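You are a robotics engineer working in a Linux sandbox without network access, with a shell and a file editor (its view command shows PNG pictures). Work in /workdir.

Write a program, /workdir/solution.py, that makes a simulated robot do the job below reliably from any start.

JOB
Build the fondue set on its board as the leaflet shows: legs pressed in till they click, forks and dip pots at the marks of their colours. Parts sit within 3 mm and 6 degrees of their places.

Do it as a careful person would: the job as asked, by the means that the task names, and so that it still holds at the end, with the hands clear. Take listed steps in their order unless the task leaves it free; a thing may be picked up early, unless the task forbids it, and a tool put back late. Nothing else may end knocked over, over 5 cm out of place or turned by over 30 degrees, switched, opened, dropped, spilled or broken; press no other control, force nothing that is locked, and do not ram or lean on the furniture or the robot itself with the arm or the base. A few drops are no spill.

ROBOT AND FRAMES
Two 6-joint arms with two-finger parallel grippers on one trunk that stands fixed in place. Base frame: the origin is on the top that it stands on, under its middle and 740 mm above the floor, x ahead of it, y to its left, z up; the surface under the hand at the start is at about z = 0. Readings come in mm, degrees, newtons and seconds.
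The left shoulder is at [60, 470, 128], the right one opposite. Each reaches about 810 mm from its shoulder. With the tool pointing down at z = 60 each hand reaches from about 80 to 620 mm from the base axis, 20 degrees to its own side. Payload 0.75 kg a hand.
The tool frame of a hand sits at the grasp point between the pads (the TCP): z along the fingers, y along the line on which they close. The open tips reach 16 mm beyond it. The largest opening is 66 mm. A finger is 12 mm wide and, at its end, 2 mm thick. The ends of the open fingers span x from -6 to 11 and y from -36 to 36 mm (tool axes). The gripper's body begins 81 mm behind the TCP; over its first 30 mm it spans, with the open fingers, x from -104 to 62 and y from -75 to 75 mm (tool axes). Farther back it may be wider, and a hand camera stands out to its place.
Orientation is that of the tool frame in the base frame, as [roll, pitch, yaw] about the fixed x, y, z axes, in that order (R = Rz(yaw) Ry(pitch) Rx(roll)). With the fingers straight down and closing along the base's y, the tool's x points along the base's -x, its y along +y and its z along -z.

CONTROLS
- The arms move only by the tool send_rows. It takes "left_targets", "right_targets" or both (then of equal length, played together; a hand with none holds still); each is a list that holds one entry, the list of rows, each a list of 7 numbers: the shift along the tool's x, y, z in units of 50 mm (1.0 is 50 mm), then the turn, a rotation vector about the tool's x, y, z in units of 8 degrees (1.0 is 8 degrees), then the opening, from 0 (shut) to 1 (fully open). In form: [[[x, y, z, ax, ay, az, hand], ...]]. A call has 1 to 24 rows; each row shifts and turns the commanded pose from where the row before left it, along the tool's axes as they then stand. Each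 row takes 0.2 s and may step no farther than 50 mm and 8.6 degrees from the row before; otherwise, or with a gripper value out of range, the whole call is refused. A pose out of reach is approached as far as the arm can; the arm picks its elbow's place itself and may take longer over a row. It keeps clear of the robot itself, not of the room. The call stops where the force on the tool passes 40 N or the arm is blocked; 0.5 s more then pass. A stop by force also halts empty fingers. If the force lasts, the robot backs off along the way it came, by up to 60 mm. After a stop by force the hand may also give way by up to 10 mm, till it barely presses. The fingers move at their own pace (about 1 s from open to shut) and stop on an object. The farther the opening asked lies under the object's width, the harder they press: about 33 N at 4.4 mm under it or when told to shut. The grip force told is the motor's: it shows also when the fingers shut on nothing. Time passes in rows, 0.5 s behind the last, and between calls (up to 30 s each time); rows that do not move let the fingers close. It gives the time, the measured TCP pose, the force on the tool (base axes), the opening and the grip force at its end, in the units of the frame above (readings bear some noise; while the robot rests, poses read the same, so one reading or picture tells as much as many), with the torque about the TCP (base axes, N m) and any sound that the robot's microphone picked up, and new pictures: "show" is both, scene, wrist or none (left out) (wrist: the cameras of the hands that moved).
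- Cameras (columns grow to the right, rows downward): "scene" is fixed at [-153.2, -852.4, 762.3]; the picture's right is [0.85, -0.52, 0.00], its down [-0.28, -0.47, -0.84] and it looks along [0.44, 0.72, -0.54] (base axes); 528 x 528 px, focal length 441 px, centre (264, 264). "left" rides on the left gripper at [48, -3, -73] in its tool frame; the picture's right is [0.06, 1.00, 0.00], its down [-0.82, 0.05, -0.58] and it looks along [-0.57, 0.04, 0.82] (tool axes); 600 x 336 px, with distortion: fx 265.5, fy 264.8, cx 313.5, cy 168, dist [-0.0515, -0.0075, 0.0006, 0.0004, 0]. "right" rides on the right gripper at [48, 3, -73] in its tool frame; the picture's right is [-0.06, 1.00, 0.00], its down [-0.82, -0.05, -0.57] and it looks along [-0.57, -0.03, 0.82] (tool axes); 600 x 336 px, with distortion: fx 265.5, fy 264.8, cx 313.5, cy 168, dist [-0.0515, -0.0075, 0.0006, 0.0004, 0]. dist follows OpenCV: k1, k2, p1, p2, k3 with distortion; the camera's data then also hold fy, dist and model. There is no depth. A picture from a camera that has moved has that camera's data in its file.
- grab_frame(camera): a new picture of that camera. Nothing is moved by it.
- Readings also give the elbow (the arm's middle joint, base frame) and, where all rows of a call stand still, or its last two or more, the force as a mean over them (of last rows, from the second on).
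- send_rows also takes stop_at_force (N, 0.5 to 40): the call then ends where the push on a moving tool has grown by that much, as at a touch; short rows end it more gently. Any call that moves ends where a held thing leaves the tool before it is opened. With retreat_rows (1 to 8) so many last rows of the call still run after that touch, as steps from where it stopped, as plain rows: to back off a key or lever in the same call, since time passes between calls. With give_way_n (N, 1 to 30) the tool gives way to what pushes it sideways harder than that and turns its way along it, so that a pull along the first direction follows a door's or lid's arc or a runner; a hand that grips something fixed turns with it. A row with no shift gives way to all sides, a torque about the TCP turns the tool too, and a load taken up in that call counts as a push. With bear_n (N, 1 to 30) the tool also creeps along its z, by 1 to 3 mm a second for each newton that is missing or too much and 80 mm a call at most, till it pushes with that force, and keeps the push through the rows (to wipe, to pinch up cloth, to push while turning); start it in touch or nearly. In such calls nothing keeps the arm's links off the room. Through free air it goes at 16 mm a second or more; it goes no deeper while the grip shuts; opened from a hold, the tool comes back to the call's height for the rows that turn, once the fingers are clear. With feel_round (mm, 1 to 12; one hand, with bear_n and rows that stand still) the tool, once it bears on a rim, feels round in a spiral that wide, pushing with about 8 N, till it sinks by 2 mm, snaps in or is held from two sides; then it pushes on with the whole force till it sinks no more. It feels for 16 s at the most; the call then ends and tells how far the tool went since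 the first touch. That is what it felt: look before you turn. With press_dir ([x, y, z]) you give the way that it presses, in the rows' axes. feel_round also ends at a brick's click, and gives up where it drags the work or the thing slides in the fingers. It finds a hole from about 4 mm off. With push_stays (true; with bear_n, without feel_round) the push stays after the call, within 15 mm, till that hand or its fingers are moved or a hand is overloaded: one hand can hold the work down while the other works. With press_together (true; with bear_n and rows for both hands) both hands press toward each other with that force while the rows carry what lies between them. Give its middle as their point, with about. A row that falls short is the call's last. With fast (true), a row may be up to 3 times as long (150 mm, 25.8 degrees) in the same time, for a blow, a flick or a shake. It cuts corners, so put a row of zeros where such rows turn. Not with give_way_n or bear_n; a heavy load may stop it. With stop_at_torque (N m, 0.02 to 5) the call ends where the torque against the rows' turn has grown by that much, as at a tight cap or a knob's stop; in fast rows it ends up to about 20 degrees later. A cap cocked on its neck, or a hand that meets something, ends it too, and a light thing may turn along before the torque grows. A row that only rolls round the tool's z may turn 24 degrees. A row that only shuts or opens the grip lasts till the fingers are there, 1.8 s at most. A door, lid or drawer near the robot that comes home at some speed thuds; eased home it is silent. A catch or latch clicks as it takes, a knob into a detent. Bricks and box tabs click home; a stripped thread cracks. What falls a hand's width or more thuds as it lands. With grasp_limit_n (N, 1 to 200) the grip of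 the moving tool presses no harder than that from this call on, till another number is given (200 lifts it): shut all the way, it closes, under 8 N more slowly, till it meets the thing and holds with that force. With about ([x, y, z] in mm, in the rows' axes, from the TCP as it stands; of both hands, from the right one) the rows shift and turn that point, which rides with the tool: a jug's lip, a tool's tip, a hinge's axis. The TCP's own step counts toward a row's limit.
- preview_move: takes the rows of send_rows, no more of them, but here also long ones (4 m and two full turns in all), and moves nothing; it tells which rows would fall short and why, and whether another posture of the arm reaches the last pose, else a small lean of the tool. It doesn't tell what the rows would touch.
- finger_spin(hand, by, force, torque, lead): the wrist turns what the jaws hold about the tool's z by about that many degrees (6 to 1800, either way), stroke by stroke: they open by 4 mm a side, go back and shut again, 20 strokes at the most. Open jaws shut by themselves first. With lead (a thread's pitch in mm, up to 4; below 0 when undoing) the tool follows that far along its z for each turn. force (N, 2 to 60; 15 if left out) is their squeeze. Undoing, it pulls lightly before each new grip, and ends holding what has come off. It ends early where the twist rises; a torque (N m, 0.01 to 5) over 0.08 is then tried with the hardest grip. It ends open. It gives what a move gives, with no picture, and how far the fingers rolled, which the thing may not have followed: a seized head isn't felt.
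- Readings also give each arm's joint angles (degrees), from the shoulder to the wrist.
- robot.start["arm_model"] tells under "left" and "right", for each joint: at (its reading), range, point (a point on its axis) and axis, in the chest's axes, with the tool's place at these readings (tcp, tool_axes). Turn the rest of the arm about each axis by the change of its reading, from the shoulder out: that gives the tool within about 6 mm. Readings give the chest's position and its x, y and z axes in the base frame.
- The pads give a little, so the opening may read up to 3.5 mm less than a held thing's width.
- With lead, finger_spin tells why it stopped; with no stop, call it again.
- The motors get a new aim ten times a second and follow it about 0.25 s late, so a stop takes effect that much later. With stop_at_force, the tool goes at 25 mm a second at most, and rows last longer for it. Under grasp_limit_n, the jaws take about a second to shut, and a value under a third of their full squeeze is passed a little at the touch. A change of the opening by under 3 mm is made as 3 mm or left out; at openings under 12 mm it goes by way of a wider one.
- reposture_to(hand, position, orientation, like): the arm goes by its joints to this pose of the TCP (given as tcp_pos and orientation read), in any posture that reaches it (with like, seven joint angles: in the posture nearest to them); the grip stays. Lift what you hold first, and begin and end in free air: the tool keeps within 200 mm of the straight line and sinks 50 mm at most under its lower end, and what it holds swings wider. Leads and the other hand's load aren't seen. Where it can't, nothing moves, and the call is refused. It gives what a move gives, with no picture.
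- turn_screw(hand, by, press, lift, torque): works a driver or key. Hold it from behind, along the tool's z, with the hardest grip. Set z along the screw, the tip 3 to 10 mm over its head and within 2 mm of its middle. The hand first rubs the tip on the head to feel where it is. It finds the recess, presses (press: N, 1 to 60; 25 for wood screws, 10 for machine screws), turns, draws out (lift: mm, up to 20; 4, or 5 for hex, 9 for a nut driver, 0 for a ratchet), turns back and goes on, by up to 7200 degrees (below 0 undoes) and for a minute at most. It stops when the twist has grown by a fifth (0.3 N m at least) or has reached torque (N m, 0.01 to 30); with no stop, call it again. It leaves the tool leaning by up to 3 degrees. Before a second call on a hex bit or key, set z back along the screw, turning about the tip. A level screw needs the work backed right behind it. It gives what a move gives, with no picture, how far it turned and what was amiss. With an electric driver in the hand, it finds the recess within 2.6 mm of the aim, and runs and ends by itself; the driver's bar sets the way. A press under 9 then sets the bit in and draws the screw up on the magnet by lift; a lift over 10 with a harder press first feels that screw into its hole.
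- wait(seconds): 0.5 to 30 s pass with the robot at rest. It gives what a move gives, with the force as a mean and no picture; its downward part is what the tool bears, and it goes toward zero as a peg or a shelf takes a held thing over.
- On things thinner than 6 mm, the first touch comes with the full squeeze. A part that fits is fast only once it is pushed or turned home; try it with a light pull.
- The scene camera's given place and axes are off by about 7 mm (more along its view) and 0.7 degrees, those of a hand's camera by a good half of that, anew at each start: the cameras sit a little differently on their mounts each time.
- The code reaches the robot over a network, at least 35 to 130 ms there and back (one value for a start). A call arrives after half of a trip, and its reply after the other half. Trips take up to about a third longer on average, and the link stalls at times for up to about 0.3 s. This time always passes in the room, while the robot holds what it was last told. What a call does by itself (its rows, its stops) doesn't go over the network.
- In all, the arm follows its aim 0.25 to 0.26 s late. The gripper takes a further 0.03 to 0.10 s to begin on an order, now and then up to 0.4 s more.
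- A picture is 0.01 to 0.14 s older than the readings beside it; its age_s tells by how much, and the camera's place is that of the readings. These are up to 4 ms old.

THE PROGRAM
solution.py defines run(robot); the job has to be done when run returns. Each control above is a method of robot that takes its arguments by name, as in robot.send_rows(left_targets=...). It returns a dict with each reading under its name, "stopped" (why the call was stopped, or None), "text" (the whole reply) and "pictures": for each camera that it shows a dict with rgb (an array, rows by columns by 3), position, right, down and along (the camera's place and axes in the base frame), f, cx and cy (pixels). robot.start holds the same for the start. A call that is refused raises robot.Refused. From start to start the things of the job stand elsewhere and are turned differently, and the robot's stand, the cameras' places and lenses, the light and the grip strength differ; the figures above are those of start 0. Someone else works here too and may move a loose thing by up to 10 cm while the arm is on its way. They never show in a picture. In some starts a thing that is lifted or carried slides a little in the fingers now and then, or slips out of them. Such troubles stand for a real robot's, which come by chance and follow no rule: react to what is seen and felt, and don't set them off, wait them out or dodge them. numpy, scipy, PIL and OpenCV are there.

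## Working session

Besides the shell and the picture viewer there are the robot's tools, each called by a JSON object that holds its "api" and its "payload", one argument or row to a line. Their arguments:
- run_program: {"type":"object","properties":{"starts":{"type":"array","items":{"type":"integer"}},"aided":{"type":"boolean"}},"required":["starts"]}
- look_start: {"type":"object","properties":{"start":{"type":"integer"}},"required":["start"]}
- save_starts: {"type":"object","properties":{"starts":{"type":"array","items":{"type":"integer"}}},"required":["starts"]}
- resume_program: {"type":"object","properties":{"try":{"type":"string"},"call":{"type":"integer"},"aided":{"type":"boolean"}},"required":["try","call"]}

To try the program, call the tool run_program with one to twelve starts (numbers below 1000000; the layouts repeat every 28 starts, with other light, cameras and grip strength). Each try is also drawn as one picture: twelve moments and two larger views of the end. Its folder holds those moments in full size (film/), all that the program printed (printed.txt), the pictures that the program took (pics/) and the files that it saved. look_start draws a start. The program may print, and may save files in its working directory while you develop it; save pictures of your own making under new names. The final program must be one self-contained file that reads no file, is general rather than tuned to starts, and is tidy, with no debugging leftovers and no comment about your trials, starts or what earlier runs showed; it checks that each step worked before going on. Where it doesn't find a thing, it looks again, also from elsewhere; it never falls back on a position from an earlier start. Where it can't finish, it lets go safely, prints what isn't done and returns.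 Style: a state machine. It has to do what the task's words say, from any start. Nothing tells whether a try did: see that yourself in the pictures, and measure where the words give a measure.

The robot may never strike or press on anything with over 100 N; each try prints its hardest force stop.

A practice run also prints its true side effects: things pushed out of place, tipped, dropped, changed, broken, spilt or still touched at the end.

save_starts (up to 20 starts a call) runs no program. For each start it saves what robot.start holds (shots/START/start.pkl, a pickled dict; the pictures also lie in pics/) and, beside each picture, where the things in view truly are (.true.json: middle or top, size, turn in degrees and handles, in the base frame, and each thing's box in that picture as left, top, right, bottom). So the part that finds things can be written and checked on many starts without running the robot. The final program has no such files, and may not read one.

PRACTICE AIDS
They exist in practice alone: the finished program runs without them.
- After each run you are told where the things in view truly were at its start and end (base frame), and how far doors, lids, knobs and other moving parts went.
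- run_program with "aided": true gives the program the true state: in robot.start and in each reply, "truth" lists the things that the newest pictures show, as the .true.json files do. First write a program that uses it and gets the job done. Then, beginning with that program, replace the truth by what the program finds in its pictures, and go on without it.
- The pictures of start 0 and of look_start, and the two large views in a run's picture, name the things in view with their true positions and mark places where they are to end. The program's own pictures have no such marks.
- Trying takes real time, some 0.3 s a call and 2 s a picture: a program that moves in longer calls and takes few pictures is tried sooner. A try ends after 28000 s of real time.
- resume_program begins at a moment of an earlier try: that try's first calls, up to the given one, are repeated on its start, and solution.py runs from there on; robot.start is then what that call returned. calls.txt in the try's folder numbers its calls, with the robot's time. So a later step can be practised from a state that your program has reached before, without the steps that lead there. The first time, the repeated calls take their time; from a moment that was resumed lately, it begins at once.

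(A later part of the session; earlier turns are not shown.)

```bash
cd /workdir && cat src/20_vision.py src/60_scene.py
```

```text
# ---------------------------------------------------------------- pictures

TABLE_RGB = np.array([112.0, 128.0, 142.0])

# A pixel has a tone where every row (r, g, b, constant) gives more than zero.
TONES = {
    "table": [(-1.09, 0, 1, 0), (1.55, 0, -1, 0), (-.47, 1, -.47, 0), (.55, -1, .55, 0), (0, 1, 0, -70)],
    "red": [(1, -1.7, 0, -5), (0, 1, -.62, 6), (0, -.62, 1, 14)],
    "yellow": [(0, 1, -2, -5), (-.62, 1, 0, 0), (1, -1, 0, 0)],
    "green": [(-1.25, 1, 0, -6), (0, 1, -1.15, -6)],
    "blue": [(0, -1.3, 1, -5), (-1.05, 1, 0, 0)],
    "purple": [(0, -1.3, 1, -5), (1, -1.05, 0, -3)],
    "white": [(0, 0, 1, -125), (-.78, 0, 1, 0), (1, 0, -1, 4)],
    "cream": [(0, 0, 1, -60), (-.58, 0, 1, 0), (1, 0, -1, 0)],
    "brass": [(0, 1, -2.2, 0), (-.52, 1, 0, 0), (1, -1.1, 0, -10)],
    "black": [(0, -1, 0, 120), (-.72, 0, 1, 3), (1, 0, -.93, 2), (.58, -1, .58, 3)],
    "wood": [(1, -1.15, 0, 0), (-.58, 1, 0, 0), (0, 1, -1.2, 0), (0, -.42, 1, 0)],
}

# The mix of r, g and b that falls off outwards across an edge; None takes any change.
CONTRASTS = {
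    "red": (.7, -.7, -.2), "yellow": (0, .6, -.8), "green": (-.7, .7, 0), "blue": (-.7, 0, .7),
    "purple": (0, -.8, .6), "white": (0, 0, 1), "dark": (-.6, -.6, -.3), "warm": (.7, 0, -.7),
    "brass": (.3, .3, -.9), "bright": (.6, .6, .3),
}


class View:
    """One picture, balanced on the table's colour, with the pose of its camera."""

    def __init__(self, picture, eye, gains):
        self.eye = eye
        self.focal = np.array([picture["f"], picture.get("fy", picture["f"])])
        self.centre = np.array([picture["cx"], picture["cy"]])
        self.lens = picture.get("dist", np.zeros(5))
        rgb = cv2.GaussianBlur(np.asarray(picture["rgb"], np.float32), (0, 0), 0.7)
        self.gains = balance(rgb, gains)
        self.rgb = rgb * self.gains.astype(np.float32)
        self.hidden = np.zeros(rgb.shape[:2], np.uint8)
        self.tones = {}

    def project(self, points):
        local = (np.asarray(points, float) - self.eye[:3, 3]) @ self.eye[:3, :3]
        depth = np.maximum(local[..., 2], 1e-3)
        x, y = np.clip(local[..., 0] / depth, -50, 50), np.clip(local[..., 1] / depth, -50, 50)
        r2 = np.minimum(x * x + y * y, 2.5)
        k1, k2, p1, p2, k3 = self.lens
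        scale = 1 + r2 * (k1 + r2 * (k2 + r2 * k3)) + 2 * (p1 * y + p2 * x) * (r2 < 2.5)
        return np.stack([x * scale + p2 * r2, y * scale + p1 * r2], -1) * self.focal + self.centre

    def depth(self, points):
        return (np.asarray(points, float) - self.eye[:3, 3]) @ self.eye[:3, 2]

    def tone(self, name):
        if name not in self.tones:
            rows = np.array(TONES[name], np.float32)
            plain = ((self.rgb @ rows[:, :3].T + rows[:, 3]).min(-1) > 0).astype(np.uint8)
            self.tones[name] = cv2.dilate(plain, np.ones((3, 3), np.uint8))
        return self.tones[name]

    def cover(self, hulls, margin=3):
        """A mask of the pixels that lie behind the fingers or in any of the convex hulls."""
        mask = np.zeros_like(self.hidden)
        for hull in hulls:
            ahead = hull[self.depth(hull) > 10]
            if len(ahead) > 2:
                cv2.fillConvexPoly(mask, cv2.convexHull(self.project(ahead).round().astype(np.int32)), 1)
        return cv2.dilate(mask, np.ones((2 * margin + 1,) * 2, np.uint8)) | self.hidden


def sample(image, pixels, outside=0):
    pixels = pixels.astype(np.float32)
    return cv2.remap(image, pixels[..., 0], pixels[..., 1], cv2.INTER_LINEAR, borderValue=outside)


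def balance(rgb, gains):
    """Channel gains that give the table its usual colour; the old ones if too little of it shows."""
    red, green, blue = np.moveaxis(rgb[::3, ::3], -1, 0) + 1
    table = ((blue > 1.08 * red) & (blue < 1.65 * red) & (green > 55)
             & (abs(green / np.sqrt(red * blue) - 1.02) < 0.06))
    if table.mean() < 0.08:
        return gains
    return TABLE_RGB / np.median(rgb[::3, ::3][table], 0)


# ---------------------------------------------------------------- fitting outlines to pictures

@dataclass
class Edge:
    """A piece of outline. `shape` gives its points, tangents and outward directions for an eye."""
    shape: object
    contrast: str = None
    frame: np.ndarray = field(default_factory=pose)

    def trace(self, eye):
        points, along, out = self.shape(apply(inverse(self.frame), eye))
        return apply(self.frame, points), along @ self.frame[:3, :3].T, out @ self.frame[:3, :3].T


def rim(radius, z, contrast=None, side=0, hollow=False):
    """A level circle; `side` keeps only its arc that is far from (+1) or near to (-1) the eye."""
    out = polar(np.linspace(0, 2 * np.pi, int(np.clip(2.2 * radius, 24, 140)), endpoint=False))
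    points = z * EZ + radius * out

    def shape(eye):
        rays = points - eye
        keep = side * (rays * out).sum(1) >= 0.05 * abs(side) * norm(rays, axis=1)
        return points[keep], np.cross(EZ, out)[keep], (-out if hollow else out)[keep]
    return Edge(shape, contrast)


def flanks(r0, z0, r1, z1, contrast=None):
    """The two straight outlines of an upright cone."""
    share = np.linspace(0, 1, int(np.clip((z1 - z0) / 2.5, 3, 20)))

    def shape(eye):
        cosine = (r0 + (eye[2] - z0) * (r1 - r0) / (z1 - z0)) / max(norm(eye[:2]), 1e-6)
        if abs(cosine) > 0.9:
            return np.zeros((3, 0, 3))
        out = np.repeat(polar(np.arctan2(eye[1], eye[0]) + np.arccos(cosine) * np.array([1, -1])), len(share), 0)
        along = (r1 - r0) * out + (z1 - z0) * EZ
        return z0 * EZ + r0 * out + np.tile(share, 2)[:, None] * along, along / (z1 - z0), out
    return Edge(shape, contrast)


def border(start, end, out, contrast=None):
    """A straight edge; `out` points away from the face that it bounds."""
    along = np.subtract(end, start)
    points = np.linspace(start, end, int(np.clip(norm(along) / 4, 6, 24)))
    return Edge(lambda eye: (points, 0 * points + along / norm(along), 0 * points + out), contrast)


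def carried(items, frame):
    """Copies of edges or solids, taken along by a frame."""
    return [replace(item, frame=frame @ item.frame) for item in items]


@dataclass
class Fit:
    frame: np.ndarray
    covariance: np.ndarray
    matched: int
    share: float
    score: float

    @property
    def good(self):
        return self.matched >= 18 and self.share > 0.45


def find_edges(view, mask, edges, frame, window, floor):
    """Looks across the expected outline. Gives the model points that the picture should show,
    their normals in the picture, the pixels found and whether each was found at all."""
    traces = [edge.trace(apply(inverse(frame), view.eye[:3, 3])) for edge in edges]
    points, along, out = (np.vstack([trace[k] for trace in traces]) for k in range(3))
    if not len(points):
        return points, np.zeros((0, 2)), np.zeros((0, 2)), np.zeros(0, bool)
    mix = np.repeat([CONTRASTS.get(edge.contrast, (0, 0, 0)) for edge in edges], [len(t[0]) for t in traces], 0)
    pixels = view.project(apply(frame, points))
    tangent = view.project(apply(frame, points + 0.1 * along)) - pixels
    normal = tangent[:, ::-1] * (1, -1) / (norm(tangent, axis=1)[:, None] + 1e-9)
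    normal *= np.sign(((view.project(apply(frame, points + 0.1 * out)) - pixels) * normal).sum(1))[:, None]
    steps = np.arange(-window - 1.5, window + 1.6, 0.5)
    grid = pixels[:, None] + normal[:, None] * steps[:, None]
    colours = sample(view.rgb, grid)
    change = colours[:, :-4] - colours[:, 4:]
    strength = np.where(mix.any(1)[:, None], (change * mix[:, None]).sum(-1), norm(change, axis=-1))
    blocked = sample(mask, grid, 1) > 0
    blocked = blocked[:, :-4] | blocked[:, 4:]
    before, middle, after = strength[:, :-2], strength[:, 1:-1], strength[:, 2:]
    peaks = (middle > before) & (middle >= after) & (middle > 9) & ~blocked[:, 1:-1]
    offsets = steps[3:-3] + 0.25 * (before - after) / np.minimum(before - 2 * middle + after, -1e-6)
    best = np.where(peaks, np.sqrt(abs(middle)) / (1 + (offsets / window) ** 2), 0).argmax(1)
    rows = np.arange(len(points))
    world = apply(frame, points)
    shown = ~blocked[:, blocked.shape[1] // 2] & (view.depth(world) > 30) & (world[:, 2] > floor)
    found = pixels + normal * offsets[rows, best][:, None]
    return points[shown], normal[shown], found[shown], peaks[rows, best][shown]


def fit_outline(sights, guess, prior, pivot=None, windows=(9, 6, 4, 2.5, 2), floor=-np.inf):
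    """The pose that best matches the (view, mask, edges) sights, given a Gaussian prior on its
    twist about the pivot. What lies under the floor is taken as hidden."""
    pivot = pose(guess[:3, 3] if pivot is None else pivot)
    anchor, twist, weight = inverse(pivot) @ guess, np.zeros(6), np.linalg.inv(prior)
    for window in windows:
        seen = [(sight[0], *find_edges(*sight, nudged(pivot, twist) @ anchor, window, floor)) for sight in sights]
        for _ in range(4):
            moved = nudged(pivot, twist)
            misses, slopes = [], []
            for view, points, normal, found, hit in seen:
                world = apply(moved @ anchor, points[hit])
                across = ((view.project(world + np.vstack([0 * EX, 0.01 * np.eye(3)])[:, None]) - found[hit])
                          * normal[hit]).sum(-1)
                slope = (across[1:] - across[0]).T / 0.01
                misses.append(across[0])
                slopes.append(np.hstack([slope, np.cross(world - moved[:3, 3], slope)]))
            miss, slope = np.concatenate(misses), np.vstack(slopes)
            trust = 1 / (1 + (miss / (0.3 * window)) ** 2) ** 2 / max(0.25 * window, 0.7) ** 2
            information = weight + slope.T @ (slope * trust[:, None])
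            twist = twist - np.linalg.solve(information, weight @ twist + slope.T @ (miss * trust))
    matched = int((abs(miss) < 1.2).sum())
    return Fit(nudged(pivot, twist) @ anchor, np.linalg.inv(information), matched,
               matched / max(sum(len(entry[1]) for entry in seen), 1), np.exp(-miss ** 2 / 2).sum())


# ---------------------------------------------------------------- searching by colours

@dataclass
class Sign:
    """Points of a thing that show a tone or, if it isn't `wanted`, don't."""
    points: np.ndarray
    tone: str
    wanted: bool = True


def circles(z, *radii, count=10):
    return np.vstack([z * EZ + polar(2 * np.pi * (np.arange(count) + k / 2) / count, radius)
                      for k, radius in enumerate(radii)])


def places_around(centre, reach, step, yaws=(0,)):
    """Rows of x, y and yaw on a grid."""
    axes = [middle + np.arange(-half, half + step / 2, step) for middle, half in zip(centre, np.ones(2) * reach)]
    return np.stack(np.meshgrid(*axes, yaws), -1).reshape(-1, 3)


def agreement(sign, sights, places, z=0.0):
    """For each place, the share of the sign's visible points that look as they should."""
    cos, sin = np.cos(places[:, 2:]), np.sin(places[:, 2:])
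    x, y, height = sign.points.T
    points = np.stack([places[:, :1] + cos * x - sin * y, places[:, 1:2] + sin * x + cos * y, 0 * cos + height + z], -1)
    right, shown = np.zeros((2, len(places)))
    for view, mask in sights:
        column, row = np.moveaxis(view.project(points).round().astype(int), -1, 0)
        visible = (column >= 0) & (column < mask.shape[1]) & (row >= 0) & (row < mask.shape[0])
        column, row = column * visible, row * visible
        weight = visible * (mask[row, column] == 0) * np.minimum(1, (350 / np.maximum(view.depth(points), 1)) ** 2)
        right += (weight * (view.tone(sign.tone)[row, column] == sign.wanted)).mean(1)
        shown += weight.mean(1)
    return right / np.maximum(shown, 0.3)


def best_places(signs, sights, places, z=0.0, count=1, apart=30):
    """The (score, frame) pairs of the places where all signs hold best."""
    score = np.ones(len(places))
    for sign in signs:
        score *= 0.1 + 0.9 * agreement(sign, sights, places, z)
        keep = np.argsort(-score)[:max(3000, len(score) // 12)]
        score, places = score[keep], places[keep]
    found = []
    while len(places) and len(found) < count:
        near = norm(places[:, :2] - places[0, :2], axis=1) < apart
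        peak = near & (score >= 0.9 * score[0]) & (abs(wrap(places[:, 2] - places[0, 2])) < 0.3)
        yaw = places[0, 2] + wrap(places[peak, 2] - places[0, 2]).mean()
        found.append((score[0] ** (1 / len(signs)), upright(*places[peak, :2].mean(0), z, yaw)))
        score, places = score[~near], places[~near]
    return found


# ---------------------------------------------------------------- what stands where

STANDING = spread(6, 6, 0.7, 0.7, 0.7, 5)
NEARBY = spread(6, 6, 1.2, 0.4, 0.4, 3)
SET_DOWN = spread(3, 3, 3, 3, 3, 2)
TABLE_PLACES = places_around((0, 0), (372, 900), 6)


class Scene:
    """The fixtures and the parts, as far as they have been seen."""

    def __init__(self):
        self.parts = parts_in_order()
        self.fixtures, self.surroundings = {"board": BOARD}, []

    def solids(self, without=None):
        groups = [*self.fixtures.values(), *(part.solids for part in self.parts if part is not without)]
        return [solid for group in groups for solid in group]

    def obstacles(self, without=None):
        return self.solids(without) + self.surroundings

    def mask(self, view, frame, kind, without):
        """Hides what may stand between the camera and a part at this frame."""
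        middle, eye = apply(frame, kind.pinch[1] * EZ), view.eye[:3, 3]
        rays = np.linspace(middle, eye, 30)[1:].T
        reach = kind.solids[0].half[0] + 25
        before = [solid for solid in self.solids(without) if solid is not BOARD[0] and solid.distance(rays).min() < reach
                  and solid.top > apply(frame, kind.shows_from * EZ)[2] + 2
                  and solid.distance(eye) < norm(middle - eye)]
        return view.cover([solid.surface(20) for solid in before], 2)

    def fit(self, part, views, guess, prior=STANDING, pivot=None, windows=(12, 9, 6, 4, 2.5, 2)):
        sights = [(view, self.mask(view, guess, part.kind, part), part.kind.edges) for view in views]
        fit = fit_outline(sights, guess, prior, pivot, windows, floor_under(guess))
        trace("fit", None, part=part.name, views=views, masks=[s[1] for s in sights], guess=guess, fit=fit)  #D
        return fit

    def sights(self, views):
        return [(view, view.cover([BOARD[1].surface(40)], 0)) for view in views]

    def search(self, part, views, places, z=0.0):
        """The frame of the part if the views show it upright at one of the places."""
        kind, sights = part.kind, self.sights(views)
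        for solid in self.obstacles(part):
            if solid.top > z + 1 and solid.frame[2, 3] - solid.extent[2] < z + 30:
                places = places[solid.distance(np.c_[places[:, :2], 0 * places[:, 2] + solid.frame[2, 3]].T) > 10]
        found = []
        for score, frame in best_places(kind.signs, sights, places, z, count=3):
            near = sorted((view for view, mask in sights if shows(view, mask, frame[:3, 3] + 20 * EZ)),
                          key=lambda view: norm(view.eye[:3, 3] - frame[:3, 3]))[:3]
            if score > 0.5 and near:
                frame = self.fit(part, near, frame).frame
                frame = upright(*frame[:3, 3], ring_yaw(near, frame) if kind is RING else 0)
                if kind is POT:
                    frame = handle_search(views, frame)[1]
                fit = self.fit(part, near, frame, windows=(5, 4, 2.5, 2))
                trace("cand", None, part=part.name, score=score, fit=fit)  #D
                if fit.matched > 25 and fit.share > 0.45:
                    found.append((score * fit.share, level(fit.frame, z)))
        return max(found, key=lambda entry: entry[0])[1] if found else None

    def find_leaflet(self, views):
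        places = places_around((250, 50), (130, 250), 10, rad(np.arange(-36, 37, 3)))
        score, frame = best_places(LEAFLET_SIGNS, self.sights(views), places)[0]
        trace("leaflet", None, score=score, frame=frame)  #D
        if score > 0.7:
            self.fixtures["leaflet"] = carried(LEAFLET, frame)

    def find_rack(self, views):
        """Finds the rack by the forks that are still in it, and with it all that it holds."""
        sights = self.sights(views)
        stock = [part for part in self.parts if part.stored is not None and not part.handled]
        forks = [part for part in stock if part.kind is not LEG]
        signs = [replace(sign, points=apply(part.stored, sign.points)) for part in forks for sign in part.kind.signs]
        edges = [edge for part in forks for edge in carried(part.kind.edges, part.stored)]
        places = places_around((0, 560), (300, 360), 8, rad(np.arange(-84, 85, 6)))
        score, frame = best_places(signs, sights, places)[0]
        near = [(view, mask, edges) for view, mask in sights if shows(view, mask, frame[:3, 3] + 150 * EZ)]
        if score > 0.55 and near:
            fit = fit_outline(near, frame, spread(6, 6, 1, 0.3, 0.3, 4))
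            trace("rack", None, score=score, fit=fit)  #D
            if fit.share > 0.35:
                self.fixtures["rack"] = carried(RACK, level(fit.frame, 0))
                for part in stock:
                    part.frame = level(fit.frame, 0) @ part.stored

    def find(self, part, views, places=TABLE_PLACES):
        """Looks for a part as it was laid out."""
        if part.stored is not None:
            return self.find_rack(views)
        part.frame = self.search(part, views, places, RING_STAND_TOP * (part.kind is RING))
        if part.kind is RING and part.frame is not None:
            self.fixtures["stand"] = carried(RING_STAND, level(part.frame, 0))

    def find_all(self, views):
        """Looks for whatever is still missing. Tells whether all has been found."""
        if "leaflet" not in self.fixtures:
            self.find_leaflet(views)
        if "rack" not in self.fixtures:
            self.find_rack(views)
        for part in sorted(self.parts, key=lambda part: part.kind is BURNER):
            if part.frame is None and part.stored is None:
                self.find(part, views)
        return "leaflet" in self.fixtures and all(part.frame is not None for part in self.parts)


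def floor_under(frame):
    """The height under which a part is hidden in the board."""
    return BOARD_TOP if BOARD[0].distance((*frame[:2, 3], 1))[0] == 0 else -np.inf


def shows(view, mask, point):
    return view.depth(point) > 40 and sample(mask, view.project(point[None, None]), 1)[0, 0] == 0


def handle_search(views, frame):
    """How well the pot's handle shows beside its body, and the pot's frame turned that way."""
    body = apply(frame, POT.solids[0].surface())
    places = places_around(frame[:2, 3], 0, 1, rad(np.arange(0, 360, 2)))
    return best_places(HANDLE_SIGNS, [(view, view.cover([body], 1)) for view in views], places, frame[2, 3])[0]


def ring_yaw(views, frame):
    """The turn at which the ring's three holes differ most from the band round them."""
    def contrast(view, yaw):
        holes = apply(upright(*frame[:3, 3], yaw), np.c_[SOCKETS, np.full(3, 6.0)])[:, None]
        inner, outer = (view.project(holes + circles(0, radius, count=8)) for radius in (1.8, 6.5))
        change = norm(sample(view.rgb, inner) - np.median(sample(view.rgb, outer), 1)[:, None], axis=-1).mean(1)
        return np.minimum(change, 30) @ (sample(view.hidden, outer, 1).max(1) == 0)
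    return max(rad(np.arange(-60, 60, 2)), key=lambda yaw: sum(contrast(view, yaw) for view in views))
```

```bash
cd /workdir && cat src/40_arm.py src/50_plan.py
```

```text
# ---------------------------------------------------------------- one arm

JOINT_NOISE = rad([0.04, 0.04, 0.04, 0.08, 0.08, 0.08])
JOINT_DRIFT = rad([0.12, 0.12, 0.12, 0.3, 0.3, 0.3])
LEAST_STEP = rad(0.15)
STIFFNESS = 1000 * np.array([100, 206, 330, 100, 120, 30])   # N mm per radian
HARDEST_PUSH = 35.0


class Halted(Exception):
    """A move didn't run to its end."""


class Arm:
    """Moves by joint angles, making up for friction, and knows where its tool truly is."""

    def __init__(self, robot, side):
        self.robot, self.side = robot, side
        self.shoulder = pose(np.add(robot.start["chest position"], (60, 470 if side == "left" else -470, 0)))
        self.base = shifted(self.shoulder, -300 * EX)
        self.offsets, self.drift = np.zeros((2, 6))
        self.doubt = np.diag(JOINT_DRIFT ** 2)
        self.heard = []
        self.read(robot.start)
        self.aim, self.wanted, self.looked_from = np.tile(self.q, (3, 1))
        self.way, self.extra_lag, self.lesson = np.ones(6, int), np.zeros((2, 6)), 0
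        self.opening, self.gains = FULL_GAP, np.ones(3)
        self.told_mount = inverse(forward(self.q)[0]) @ self.told_eye(robot.start["pictures"][side])
        self.mount, self.told_changes = self.told_mount, []

    def told_eye(self, picture):
        axes = Rotation.from_matrix(np.column_stack([picture[key] for key in ("right", "down", "along")]))
        return inverse(self.shoulder) @ pose(picture["position"], axes.as_matrix())

    def read(self, reply):
        self.reply = reply
        q = rad(np.delete(self.reading("joint angles"), 2)) * ((-1, 1, 1, -1, 1, -1) if self.side == "left" else 1)
        tool, jacobian = forward(q)
        miss = self.reading("tcp_pos") - (self.shoulder @ tool)[:3, 3]
        self.q = q + np.linalg.lstsq(jacobian[:3], miss, rcond=0.05)[0]
        self.gap = float(self.reading("finger_gap"))
        self.heard += [line for line in reply["text"].splitlines() if line.startswith("heard")]

    def reading(self, name):
        return np.array(self.reply[f"{self.side}_{name}"], float)

    def tool_at(self, q):
        return self.base @ forward(q + self.offsets + self.drift)[0]

    @property
    def tool(self):
        return self.tool_at(self.q)

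    @property
    def solids(self):
        """A box round the arm as it stands."""
        plane = self.base @ upright(0, 0, 0, self.q[0])
        reach, _, height = apply(inverse(plane), self.tool[:3, 3])
        return carried([box(-150, reach + 105, -85, 85, height - 25, 400)], plane)

    def joints_for(self, tool):
        return backward(inverse(self.base) @ tool) - self.offsets - self.drift

    def jacobian(self, point=(0, 0, 0)):
        """In the board's axes, for a point that rides with the tool."""
        jacobian = np.kron(np.eye(2), self.base[:3, :3]) @ forward(self.q + self.offsets + self.drift)[1]
        jacobian[:3] += np.cross(jacobian[3:].T, self.tool[:3, :3] @ point).T
        return jacobian

    def lag(self, q):
        """How far the aim has to lie beyond q for each joint to get there in its present way."""
        reach = UPPER_ARM[0] * np.cos(q[1]) + UPPER_ARM[2] * np.sin(q[1]) + FOREARM * np.sin(q[1] + q[2])
        usual = rad([[-0.08, -0.005 * max(reach, 150), -0.8, -0.12, -0.15, -0.12], [0.08, -0.1, -0.3, 0.12, 0.15, 0.12]])
        return (usual + self.extra_lag)[self.way, np.arange(6)]

    def send(self, rows):
        """Plays rows of shift (mm), turn (radians) and the present opening."""
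        for first in range(0, len(rows), 24):
            scaled = [[*(row[:3] / 50).tolist(), *(deg(row[3:]) / 8).tolist(), self.opening / FULL_GAP]
                      for row in rows[first:first + 24]]
            self.read(self.robot.send_rows(**{f"{self.side}_targets": [scaled]}))
            trace("send", self, rows=len(scaled), options={})  #D
            if self.reply["stopped"]:
                reason = self.reply["stopped"]
                self.retake_aim()
                raise Halted(reason)

    def retake_aim(self):
        """Puts the commanded pose where the arm is, so that it is known again."""
        position, orientation = self.reading("tcp_pos"), self.reading("orientation")
        self.read(self.robot.reposture_to(hand=self.side, position=position.tolist(), orientation=orientation.tolist(),
                                          like=self.reading("joint angles").tolist()))
        axes = Rotation.from_euler("xyz", orientation, degrees=True).as_matrix()
        self.aim, self.lesson = backward(inverse(self.shoulder) @ pose(position, axes)), 0
        trace("retake", self)  #D

    def follow(self, path, free=True):
        """Runs through joint angles, one row each. What is missed in free air is made up next time."""
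        missed = np.clip(self.wanted - self.q, -0.03, 0.03)
        self.extra_lag = np.clip(self.extra_lag + self.lesson * missed, -0.05, 0.05)
        at, run, rows = self.q.copy(), np.zeros(6), []
        for goal, ahead in zip(path, [*path[1:], path[-1]]):
            moving = abs(ahead - at) > LEAST_STEP
            way = np.where(moving, ahead > at, self.way)
            run = run * (way == self.way) + moving * abs(ahead - at)
            self.way, at = way, np.where(moving, ahead, at)
            aim = goal + self.lag(goal)
            rows += rows_between(self.aim, aim)
            self.aim = aim
        self.wanted = path[-1]
        self.lesson = free * (run > rad(0.8)) * np.where(self.way == [[0], [1]], 0.5, 0.25)
        self.send(rows + [np.zeros(6)] * 2)
        trace("follow", self, at=self.wanted, moved=run > 0, free=free)  #D

    def sweep(self, corners):
        """Runs smoothly through joint angles that may lie far apart."""
        dense = np.vstack([np.linspace(a, b, 12, endpoint=False) for a, b in zip([self.q, *corners], corners)]
                          + [corners[-1]])
        tools = [forward(q)[0] for q in dense]
        steps = [twist_between(a, b) for a, b in zip(tools, tools[1:])]
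        rows = np.cumsum([0] + [max(norm(step[:3]) / 32, deg(norm(step[3:])) / 6, deg(abs(change).max()) / 7, 1e-6)
                                for step, change in zip(steps, np.diff(dense, axis=0))])
        count = int(rows[-1]) + 4
        pace = np.minimum(np.minimum(np.arange(1, count + 1), np.arange(count, 0, -1)), 4)
        marks = np.cumsum(pace) / pace.sum() * rows[-1]
        self.follow(np.column_stack([np.interp(marks, rows, angles) for angles in dense.T]))

    def line(self, start, goal, step):
        twist = twist_between(start, goal)
        count = int(max(norm(twist[:3]) / step, deg(norm(twist[3:])) / 3)) + 1
        return [self.joints_for(nudged(start, share * twist)) for share in np.linspace(0, 1, count + 1)]

    def straight(self, goal, step=8.0, free=True):
        """Moves the tool along a line, `step` mm a row."""
        self.follow(self.line(self.tool, goal, step), free)

    def run_up(self, goal, back):
        """Comes to a pose from some way back. The joints stick on short moves, but repeat such a run well."""
        start = shifted(goal, back)
        self.follow(self.line(self.tool, start, 8) + self.line(start, goal, 6))
        self.lesson = 0.6

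    def steer(self, aim):
        rows, self.aim = rows_between(self.aim, aim), aim
        self.send([row / 2 for row in rows for _ in range(2)] + [np.zeros(6)] * 2)

    @property
    def clicked(self):
        return any("snap" in line or "click" in line for line in self.heard)

    def press_down(self):
        """Presses ever harder till it clicks, and eases off. Each joint is loaded by its share, so that
        the tool keeps its place."""
        start, resting, jacobian = self.tool, self.aim, self.jacobian()
        for _ in range(16):
            astray = twist_between(start, self.tool)
            trace("push", self, astray=astray * np.r_[1, 1, 1, 57.3, 57.3, 57.3], f=self.reading("force"), gap=self.gap)  #D
            if self.clicked or astray[2] < -9 or norm(self.reading("force")) > HARDEST_PUSH:
                break
            astray[2] = 0
            self.steer(self.aim - 3 * jacobian[2] / STIFFNESS - 0.5 * np.linalg.solve(jacobian, astray))
        self.steer(resting)
        self.lesson = 0

    def grip(self, opening):
        if opening != self.opening:
            self.opening = float(opening)
            self.send([np.zeros(6)] * 3)

    def look(self):
        """Takes a picture. The camera's pose that comes with it is the finest reading of the joints."""
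        picture = self.robot.grab_frame(camera=self.side)["pictures"][self.side]
        eye = self.told_eye(picture)
        self.told_changes.append(twist_between(self.told_mount, inverse(forward(self.q)[0]) @ eye))
        self.q = backward(eye @ inverse(nudged(self.told_mount, np.median(self.told_changes, 0))))
        view = View(picture, self.tool @ self.mount, self.gains)
        self.gains = view.gains
        view.hidden = view.cover([apply(self.tool, hull) for hull in finger_hulls(self.gap)], 3)
        trace("look", self, view=view, pic=picture)  #D
        return view

    def correct(self, view, solids):
        """Takes up what the board, if it is in view, tells about the joints' present errors."""
        kept = np.exp(-norm(self.q - self.looked_from) / 0.7)
        self.drift, self.looked_from = kept * self.drift, self.q.copy()
        self.doubt = kept ** 2 * self.doubt + np.diag((1 - kept ** 2) * JOINT_DRIFT ** 2 + JOINT_NOISE ** 2)
        view.eye, jacobian, tool = self.tool @ self.mount, self.jacobian(), self.tool
        prior = jacobian @ self.doubt @ jacobian.T + spread(0.1, 0.1, 0.1, 0.02, 0.02, 0.02)
        fit = fit_outline(board_sights(view, solids), pose(), prior, tool[:3, 3], (6, 4, 2.5, 2))
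        trace("correct", self, view=view, fit=fit, tool=tool)  #D
        if fit.matched > 15 and fit.share > 0.45:
            gain = self.doubt @ jacobian.T @ np.linalg.inv(prior)
            self.drift += gain @ twist_between(tool, inverse(fit.frame) @ tool)
            self.doubt -= gain @ (prior - fit.covariance) @ gain.T
            view.eye = self.tool @ self.mount


def rows_between(start, end):
    """Rows that take the commanded pose from one set of joint angles to the next."""
    before, after = forward(start)[0], forward(end)[0]
    step = twist_between(pose(), inverse(before) @ after)
    if norm(step[:3]) < 48 and norm(step[3:]) < rad(8.4):
        return [step]
    return rows_between(start, (start + end) / 2) + rows_between((start + end) / 2, end)


def board_sights(view, solids):
    """The board's and the bridge's edges, each with a mask of what may stand before them."""
    solids = [solid for solid in solids if solid is not BOARD[0]]
    above = [solid for solid in solids if solid.top > BRIDGE_TOP + 1]
    return [(view, view.cover([solid.surface(20) for solid in some]), edges)
            for some, edges in ((solids, BOARD_EDGES), (above, BRIDGE_EDGES))]


# ---------------------------------------------------------------- calibration

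class Calibration:
    """Finds an arm's place, its joints' offsets and its camera's seat from pictures of the board."""

    def __init__(self, arm):
        self.arm, self.shots, self.sightings = arm, [], []
        view = arm.look()
        tool = arm.tool
        fit = fit_outline([(view, 0 * view.hidden, finger_edges(arm.gap))], tool, spread(5, 5, 5, 0.3, 0.3, 0.3),
                          view.eye[:3, 3], (32, 24, 16, 10, 6, 3, 2))
        self.mount_doubt = np.full(3, 4.0)
        if fit.share > 0.5:
            arm.mount, self.mount_doubt = inverse(fit.frame) @ view.eye, np.full(3, 1.0)
        trace("fingers", arm, view=view, fit=fit)  #D
        self.first_base, self.first_mount, self.unknowns = arm.base, arm.mount, np.zeros(17)

    def model(self, unknowns):
        return (nudged(self.first_base, unknowns[:6]), np.r_[0, unknowns[6:11]],
                nudged(self.first_mount, unknowns[11:]))

    def eye(self, unknowns, q):
        base, offsets, mount = self.model(unknowns)
        return base @ forward(q + offsets)[0] @ mount

    def add(self):
        """Takes a picture and uses it if it shows the board. Tells whether it did."""
        view = self.arm.look()
        self.shots.append((self.arm.q, view))
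        places = places_around((0, 0), 56 if self.sightings else (120, 320), 4, rad(np.arange(-12, 13, 3)))
        guesses = [pose()] * bool(self.sightings)
        for signs in (BRIDGE_SIGNS, DIP_MARK_SIGNS):
            guesses += [frame for score, frame in best_places(signs, [(view, view.hidden)], places) if score > 0.3]
        found = self.sight(self.arm.q, view, guesses, (16, 12, 9, 6, 4, 2.5, 2))
        if found:
            self.solve()
        return found

    def sight(self, q, view, guesses, windows):
        eye, fits = view.eye, []
        for guess in guesses:
            view.eye = inverse(guess) @ eye
            fit = fit_outline(board_sights(view, BOARD), pose(), spread(15, 15, 15, 4, 4, 4), view.eye[:3, 3], windows)
            fits.append((fit, inverse(fit.frame) @ view.eye))
        fit, view.eye = max(fits, key=lambda entry: entry[0].matched, default=(None, eye))
        trace("sight", self.arm, view=view, fit=fit)  #D
        if fit is None or fit.matched < 100 or fit.share < 0.6:
            return False
        self.sightings.append((q, view.eye, fit.covariance))
        return True

    def solve(self):
        whitening = []
        for q, eye, covariance in self.sightings:
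            slopes = np.column_stack([twist_between(self.eye(self.unknowns, q), self.eye(self.unknowns, q + change))
                                      for change in np.diag(JOINT_NOISE)])
            whitening.append(np.linalg.inv(np.linalg.cholesky(2 * covariance + slopes @ slopes.T)))
        doubts = np.r_[1e3, 1e3, 2, rad([0.4, 0.4, 8, 0.3, 0.3, 4, 4, 4]), self.mount_doubt, rad([0.4, 0.4, 0.4])]

        def misses(unknowns):
            return np.concatenate([unknowns / doubts] + [weights @ twist_between(self.eye(unknowns, q), eye)
                                                         for weights, (q, eye, _) in zip(whitening, self.sightings)])
        self.unknowns = least_squares(misses, self.unknowns, x_scale=np.minimum(doubts, 10), loss="soft_l1", f_scale=2).x
        self.arm.base, self.arm.offsets, self.arm.mount = self.model(self.unknowns)
        trace("calib", self.arm, x=self.unknowns, res=misses(self.unknowns))  #D

    def finish(self):
        """Measures all pictures anew from the model so far, and gives them with their final poses."""
        self.sightings = []
        for q, view in self.shots:
            view.eye = self.eye(self.unknowns, q)
            self.sight(q, view, [pose()], (6, 4, 2.5, 2))
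        self.solve()
        for q, view in self.shots:
            view.eye = self.eye(self.unknowns, q)
        return [view for _, view in self.shots]


# ---------------------------------------------------------------- planning

HEADINGS = rad(np.arange(0, 360, 15))
STANDOFF, HOVER = 55.0, 22.0
WANTED_ROOM = np.array([6.0, 14.0, 30.0, 12.0])     # round the tips, the fingers, the body and links, the load

# Ways out of a path's end: so far back along the fingers, up, towards the shoulder, and leaning by so many degrees.
RANDOM = np.random.default_rng(0)
PLAIN_LIFTS = [(back, rise, pull, 0) for rise, pull in ((30, 0), (70, 0), (120, 0), (120, 70), (180, 40), (180, 120))
               for back in (0, 40)]
LIFTS = np.vstack([PLAIN_LIFTS, RANDOM.uniform((0, 0, -80, -8), (70, 260, 200, 30), (70, 4))])
LIFT_PAIRS = [*((k, k) for k in range(len(PLAIN_LIFTS))), *product(range(len(PLAIN_LIFTS)), repeat=2),
              *RANDOM.integers(len(LIFTS), size=(3000, 2))]


def room_around(arm, angles, gap, solids, load=None):
    """For each set of joint angles, the room that the tips, the fingers, the body and the load have."""
    tools = np.array([arm.tool_at(q) for q in angles])
    fingers = np.vstack(finger_points(gap))
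    groups = [fingers[fingers[:, 2] > 5], fingers[fingers[:, 2] <= 5], GRIPPER_BODY] + [load] * (load is not None)
    groups = [points @ tools[:, :3, :3].transpose(0, 2, 1) + tools[:, None, :3, 3] for points in groups]
    elbows = apply(arm.base, [turn(q[0] * EZ) @ turn(q[1] * EY) @ UPPER_ARM for q in angles])
    wrists = tools[:, :3, 3] - HAND * tools[:, :3, 2]
    links = [np.linspace(elbows, wrists, 12, axis=1), np.linspace(elbows, (elbows + arm.base[:3, 3]) / 2, 6, axis=1)]
    groups[2] = np.concatenate([groups[2], *(link - 32 * EZ for link in links)], 1)
    return np.column_stack([clearance(points, solids) for points in groups])


def reaches(q):
    return within_limits(q) and q[2] > rad(26)


def pose_costs(arm, tools, gap, solids):
    """How awkward and how tight each tool pose is; infinite where it can't be taken."""
    angles = np.array([arm.joints_for(tool) for tool in tools])
    costs, good = np.full(len(tools), np.inf), np.array([reaches(q) for q in angles])
    if good.any():
        room = room_around(arm, angles[good], gap, solids) / WANTED_ROOM[:3]
        q = deg(angles[good])
        awkward = (np.maximum(50 - q[:, 2], 0) / 13) ** 2 + (q[:, 3] / 70) ** 2 + (q[:, 5] / 170) ** 4
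        costs[good] = np.where(room.min(1) > 0.2, awkward + 6 * (np.maximum(1 - room, 0) ** 2).sum(1), np.inf)
    return costs


def grasp_pose(kind, angle, hand, lean):
    """The tool's pose in a part's frame: at an angle round the part, facing either way along its rim."""
    axes = tool_axes(angle + hand * np.pi / 2, rad(lean))
    return pose(polar(angle, kind.pinch[0]) + kind.pinch[1] * EZ - axes @ (PAD_X, 0, kind.depth), axes)


def grasp_styles(kind):
    return list(product((1, -1) if kind.pinch[0] else (1,), kind.leans))


def backed_off(tool, distance=STANDOFF):
    return tool @ pose(-distance * EZ)


def handling_costs(arm, kind, grips, frames, solids):
    """The cost of coming to, holding and raising a part, for pairs of its frames and tool poses in them."""
    tools = [frame @ grip for frame, grip in zip(frames, grips)]
    costs = pose_costs(arm, tools, kind.opening, solids)
    for change in (backed_off, lambda tool: shifted(tool, (kind.sink + HOVER) * EZ)):
        good = np.flatnonzero(np.isfinite(costs))
        if len(good):
            costs[good] += 0.4 * pose_costs(arm, [change(tools[k]) for k in good], kind.opening, solids)
    return costs


def grasp_costs(arm, kind, frame, solids):
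    """Costs by style and angle for a part at this frame. A handle keeps the fingers away."""
    grips = [grasp_pose(kind, angle, *style) for style in grasp_styles(kind) for angle in HEADINGS]
    return handling_costs(arm, kind, grips, [frame] * len(grips), solids).reshape(-1, len(HEADINGS))


def style_costs(kind):
    costs = np.array([[0.4 * kind.leans.index(lean)] * len(HEADINGS) for _, lean in grasp_styles(kind)])
    if kind is POT:
        costs[:, abs(wrap(HEADINGS)) < rad(35)] = np.inf
    return costs


def best_transfer(kind, picks, places, turns):
    """The least cost, style, angle and turn (in steps of HEADINGS) to take a part and set it down."""
    table = np.array([style_costs(kind) + picks + np.roll(places, -steps, 1) for steps in turns])
    which, style, angle = np.unravel_index(table.argmin(), table.shape)
    return table.min(), style, angle, turns[which]


@dataclass
class Transfer:
    arm: Arm
    grasp: np.ndarray       # the tool's pose in the part's frame
    origin: np.ndarray
    goal: np.ndarray
    final: bool


def resting_places(part, solids):
    """Where one arm can leave a part for the other: in the bridge's holes if it can't stand by itself."""
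    if part.kind.hangs:
        return [upright(*at, BRIDGE_TOP - part.kind.hangs) for at in FORK_MARKS.values()
                if all(solid.distance((*at, BRIDGE_TOP + 20)) > 10 for solid in solids)]
    spots = [(x, y, 0) for x in range(-240, 200, 40) for y in range(-440, 441, 40)]
    spots += [(x, y, BOARD_TOP) for x in (-34, 34) for y in (-125, -155) if part.kind in (POT, LID)]
    spots += [(x, 155, BRIDGE_TOP) for x in (-50, 0, 50) if part.kind in (BURNER, SNUFFER)]
    return [upright(*spot) for spot in spots if stands_free(part.kind.solids[:1], upright(*spot), solids)]


def stands_free(shape, frame, solids):
    points = apply(frame, np.vstack([solid.surface() for solid in shape]))
    others = [solid for solid in solids if solid.top > frame[2, 3] + 1]
    return all(solid.distance(np.vstack([points, frame[:3, 3]]).T).min() > 16 for solid in others)


def plan_transfer(arms, part, solids):
    """The next move of a part: to its seat, or else to a place from which the other arm gets it there."""
    kind, count = part.kind, len(HEADINGS)
    seat_turns = range(0, count, count // kind.turns)
    variety = RANDOM.uniform(0, part.failures, style_costs(kind).shape)
    picks = {arm: grasp_costs(arm, kind, part.frame, solids) + variety for arm in arms}
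    seats = {arm: grasp_costs(arm, kind, part.seat, solids) for arm in arms}
    options = [(best_transfer(kind, picks[arm], seats[arm], seat_turns), arm, part.seat, True) for arm in arms]
    if min(option[0][0] for option in options) > 10:
        for giver, taker in (arms, arms[::-1]):
            if np.isinf(picks[giver].min() + seats[taker].min()):
                continue
            rests = sorted(resting_places(part, solids),
                           key=lambda rest: max(norm(rest[:2, 3] - arm.base[:2, 3]) for arm in arms))
            for rest in rests[:10]:
                given, taken = (grasp_costs(arm, kind, rest, solids) for arm in (giver, taker))
                for steps in range(count if kind.turns < count else 1):
                    first = best_transfer(kind, picks[giver], given, [steps] if kind.turns < count else range(count))
                    second = best_transfer(kind, np.roll(taken, -steps, 1), seats[taker], seat_turns)
                    if np.isfinite(first[0] + second[0]) and (
                            kind is not POT or stands_free(kind.solids, rest @ upright(0, 0, 0, HEADINGS[steps]), solids)):
                        options.append(((first[0] + second[0] + 6, *first[1:]), giver, rest, False))
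    (cost, style, angle, steps), arm, goal, final = min(options, key=lambda option: option[0][0])
    trace("plan", arm, part=part.name, cost=cost, style=grasp_styles(kind)[style], angle=15 * angle, steps=steps, goal=goal[:3, 3], final=final)  #D
    if np.isinf(cost):
        return None
    grasp = grasp_pose(kind, HEADINGS[angle], *grasp_styles(kind)[style])
    return Transfer(arm, grasp, part.frame, goal @ upright(0, 0, 0, HEADINGS[steps]), final)


def plan_path(arm, goal, gap, solids, load=None):
    """Corners of a path in joint angles with room on all sides; less is asked near its ends."""
    ends = np.array([arm.q, goal])
    end_room = room_around(arm, ends, gap, solids, load)
    end_places = np.array([arm.tool_at(q)[:3, 3] for q in ends])

    def raised(q, back, rise, pull=0, lean=0):
        tool = backed_off(arm.tool_at(q), back)
        outward = polar(q[0] + yaw_of(arm.base))
        moved = nudged(tool, np.r_[rise * EZ - pull * outward, rad(lean) * np.cross(outward, EZ)])
        angles = arm.joints_for(moved)
        angles[5] = q[5] + wrap(angles[5] - q[5])
        return np.clip(angles, JOINT_LOW + rad([0, 0, 5, 0, 0, 0]), JOINT_HIGH)

    def shortfall(corners):
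        dense = np.vstack([np.linspace(a, b, int(np.abs((b - a) * (500, 500, 400, 250, 250, 120)).max() / 14) + 2)
                           for a, b in zip(corners, corners[1:])])
        away = norm(np.array([arm.tool_at(q)[:3, 3] for q in dense])[:, None] - end_places, axis=-1)
        wanted = np.minimum((np.minimum(end_room, 14) - 2 + 0.15 * away[:, :, None]).min(1), 24)
        room = room_around(arm, dense, gap, solids, load)
        return (wanted - room).max() if (room > np.minimum(end_room.min(0) - 2, 3)).all() else np.inf

    @lru_cache(None)
    def way_out(end, which):
        back, rise = LIFTS[which, :2]
        corners = [ends[end], raised(ends[end], back, np.clip(25 - back, 0, rise)), raised(ends[end], *LIFTS[which])]
        return shortfall(corners), corners

    least, best, effort = shortfall(ends), [goal], 0
    for first, last in LIFT_PAIRS:
        if least <= 1 or effort > 150:
            break
        (short_out, out), (short_in, into) = way_out(0, first), way_out(1, last)
        if max(short_out, short_in) < least - 1:
            effort += 1
            short = max(short_out, short_in, shortfall([out[-1], into[-1]]))
            if short < least - 1:
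                least, best = short, out[1:] + into[::-1]
    trace("path", arm, short=least, effort=effort, rise=max(arm.tool_at(q)[2, 3] for q in best))  #D
    return best if np.isfinite(least) else None


def viewpoints(arm, target, distance, solids, leans=(0, 15, 30)):
    """Joint angles from which the camera has the target between its fingers' tips, the best first."""
    sight = arm.mount[:3, 3] + distance * np.array([-np.sin(rad(21)), 0, np.cos(rad(21))])
    styles = list(product(HEADINGS, leans))
    tools = [pose(target - axes @ sight, axes) for axes in (tool_axes(heading, rad(lean)) for heading, lean in styles)]
    costs = pose_costs(arm, tools, FULL_GAP + 30, solids) + [abs(lean) / 30 for _, lean in styles]
    return [arm.joints_for(tools[k]) for k in np.argsort(costs) if costs[k] < 5]


def most_varied(candidates, count):
    """The first candidate, and those that differ most from all chosen before."""
    chosen = candidates[:1]
    while len(chosen) < min(count, len(candidates)):
        chosen.append(max(candidates, key=lambda q: min(norm((q - other) * (2, 1, 1, 2, 2, 1)) for other in chosen)))
    return chosen


def overlook(arm, bearing, radius, heading=0, height=300, lean=0):
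    """Joint angles high above the table. Bearing and heading count in degrees towards the other arm."""
    inward = -1 if arm.side == "left" else 1
    place = polar(rad(inward * bearing), radius) + (height - arm.shoulder[2, 3]) * EZ
    return backward(pose(place, tool_axes(rad(inward * (bearing + heading)), rad(lean)))) - arm.offsets
```

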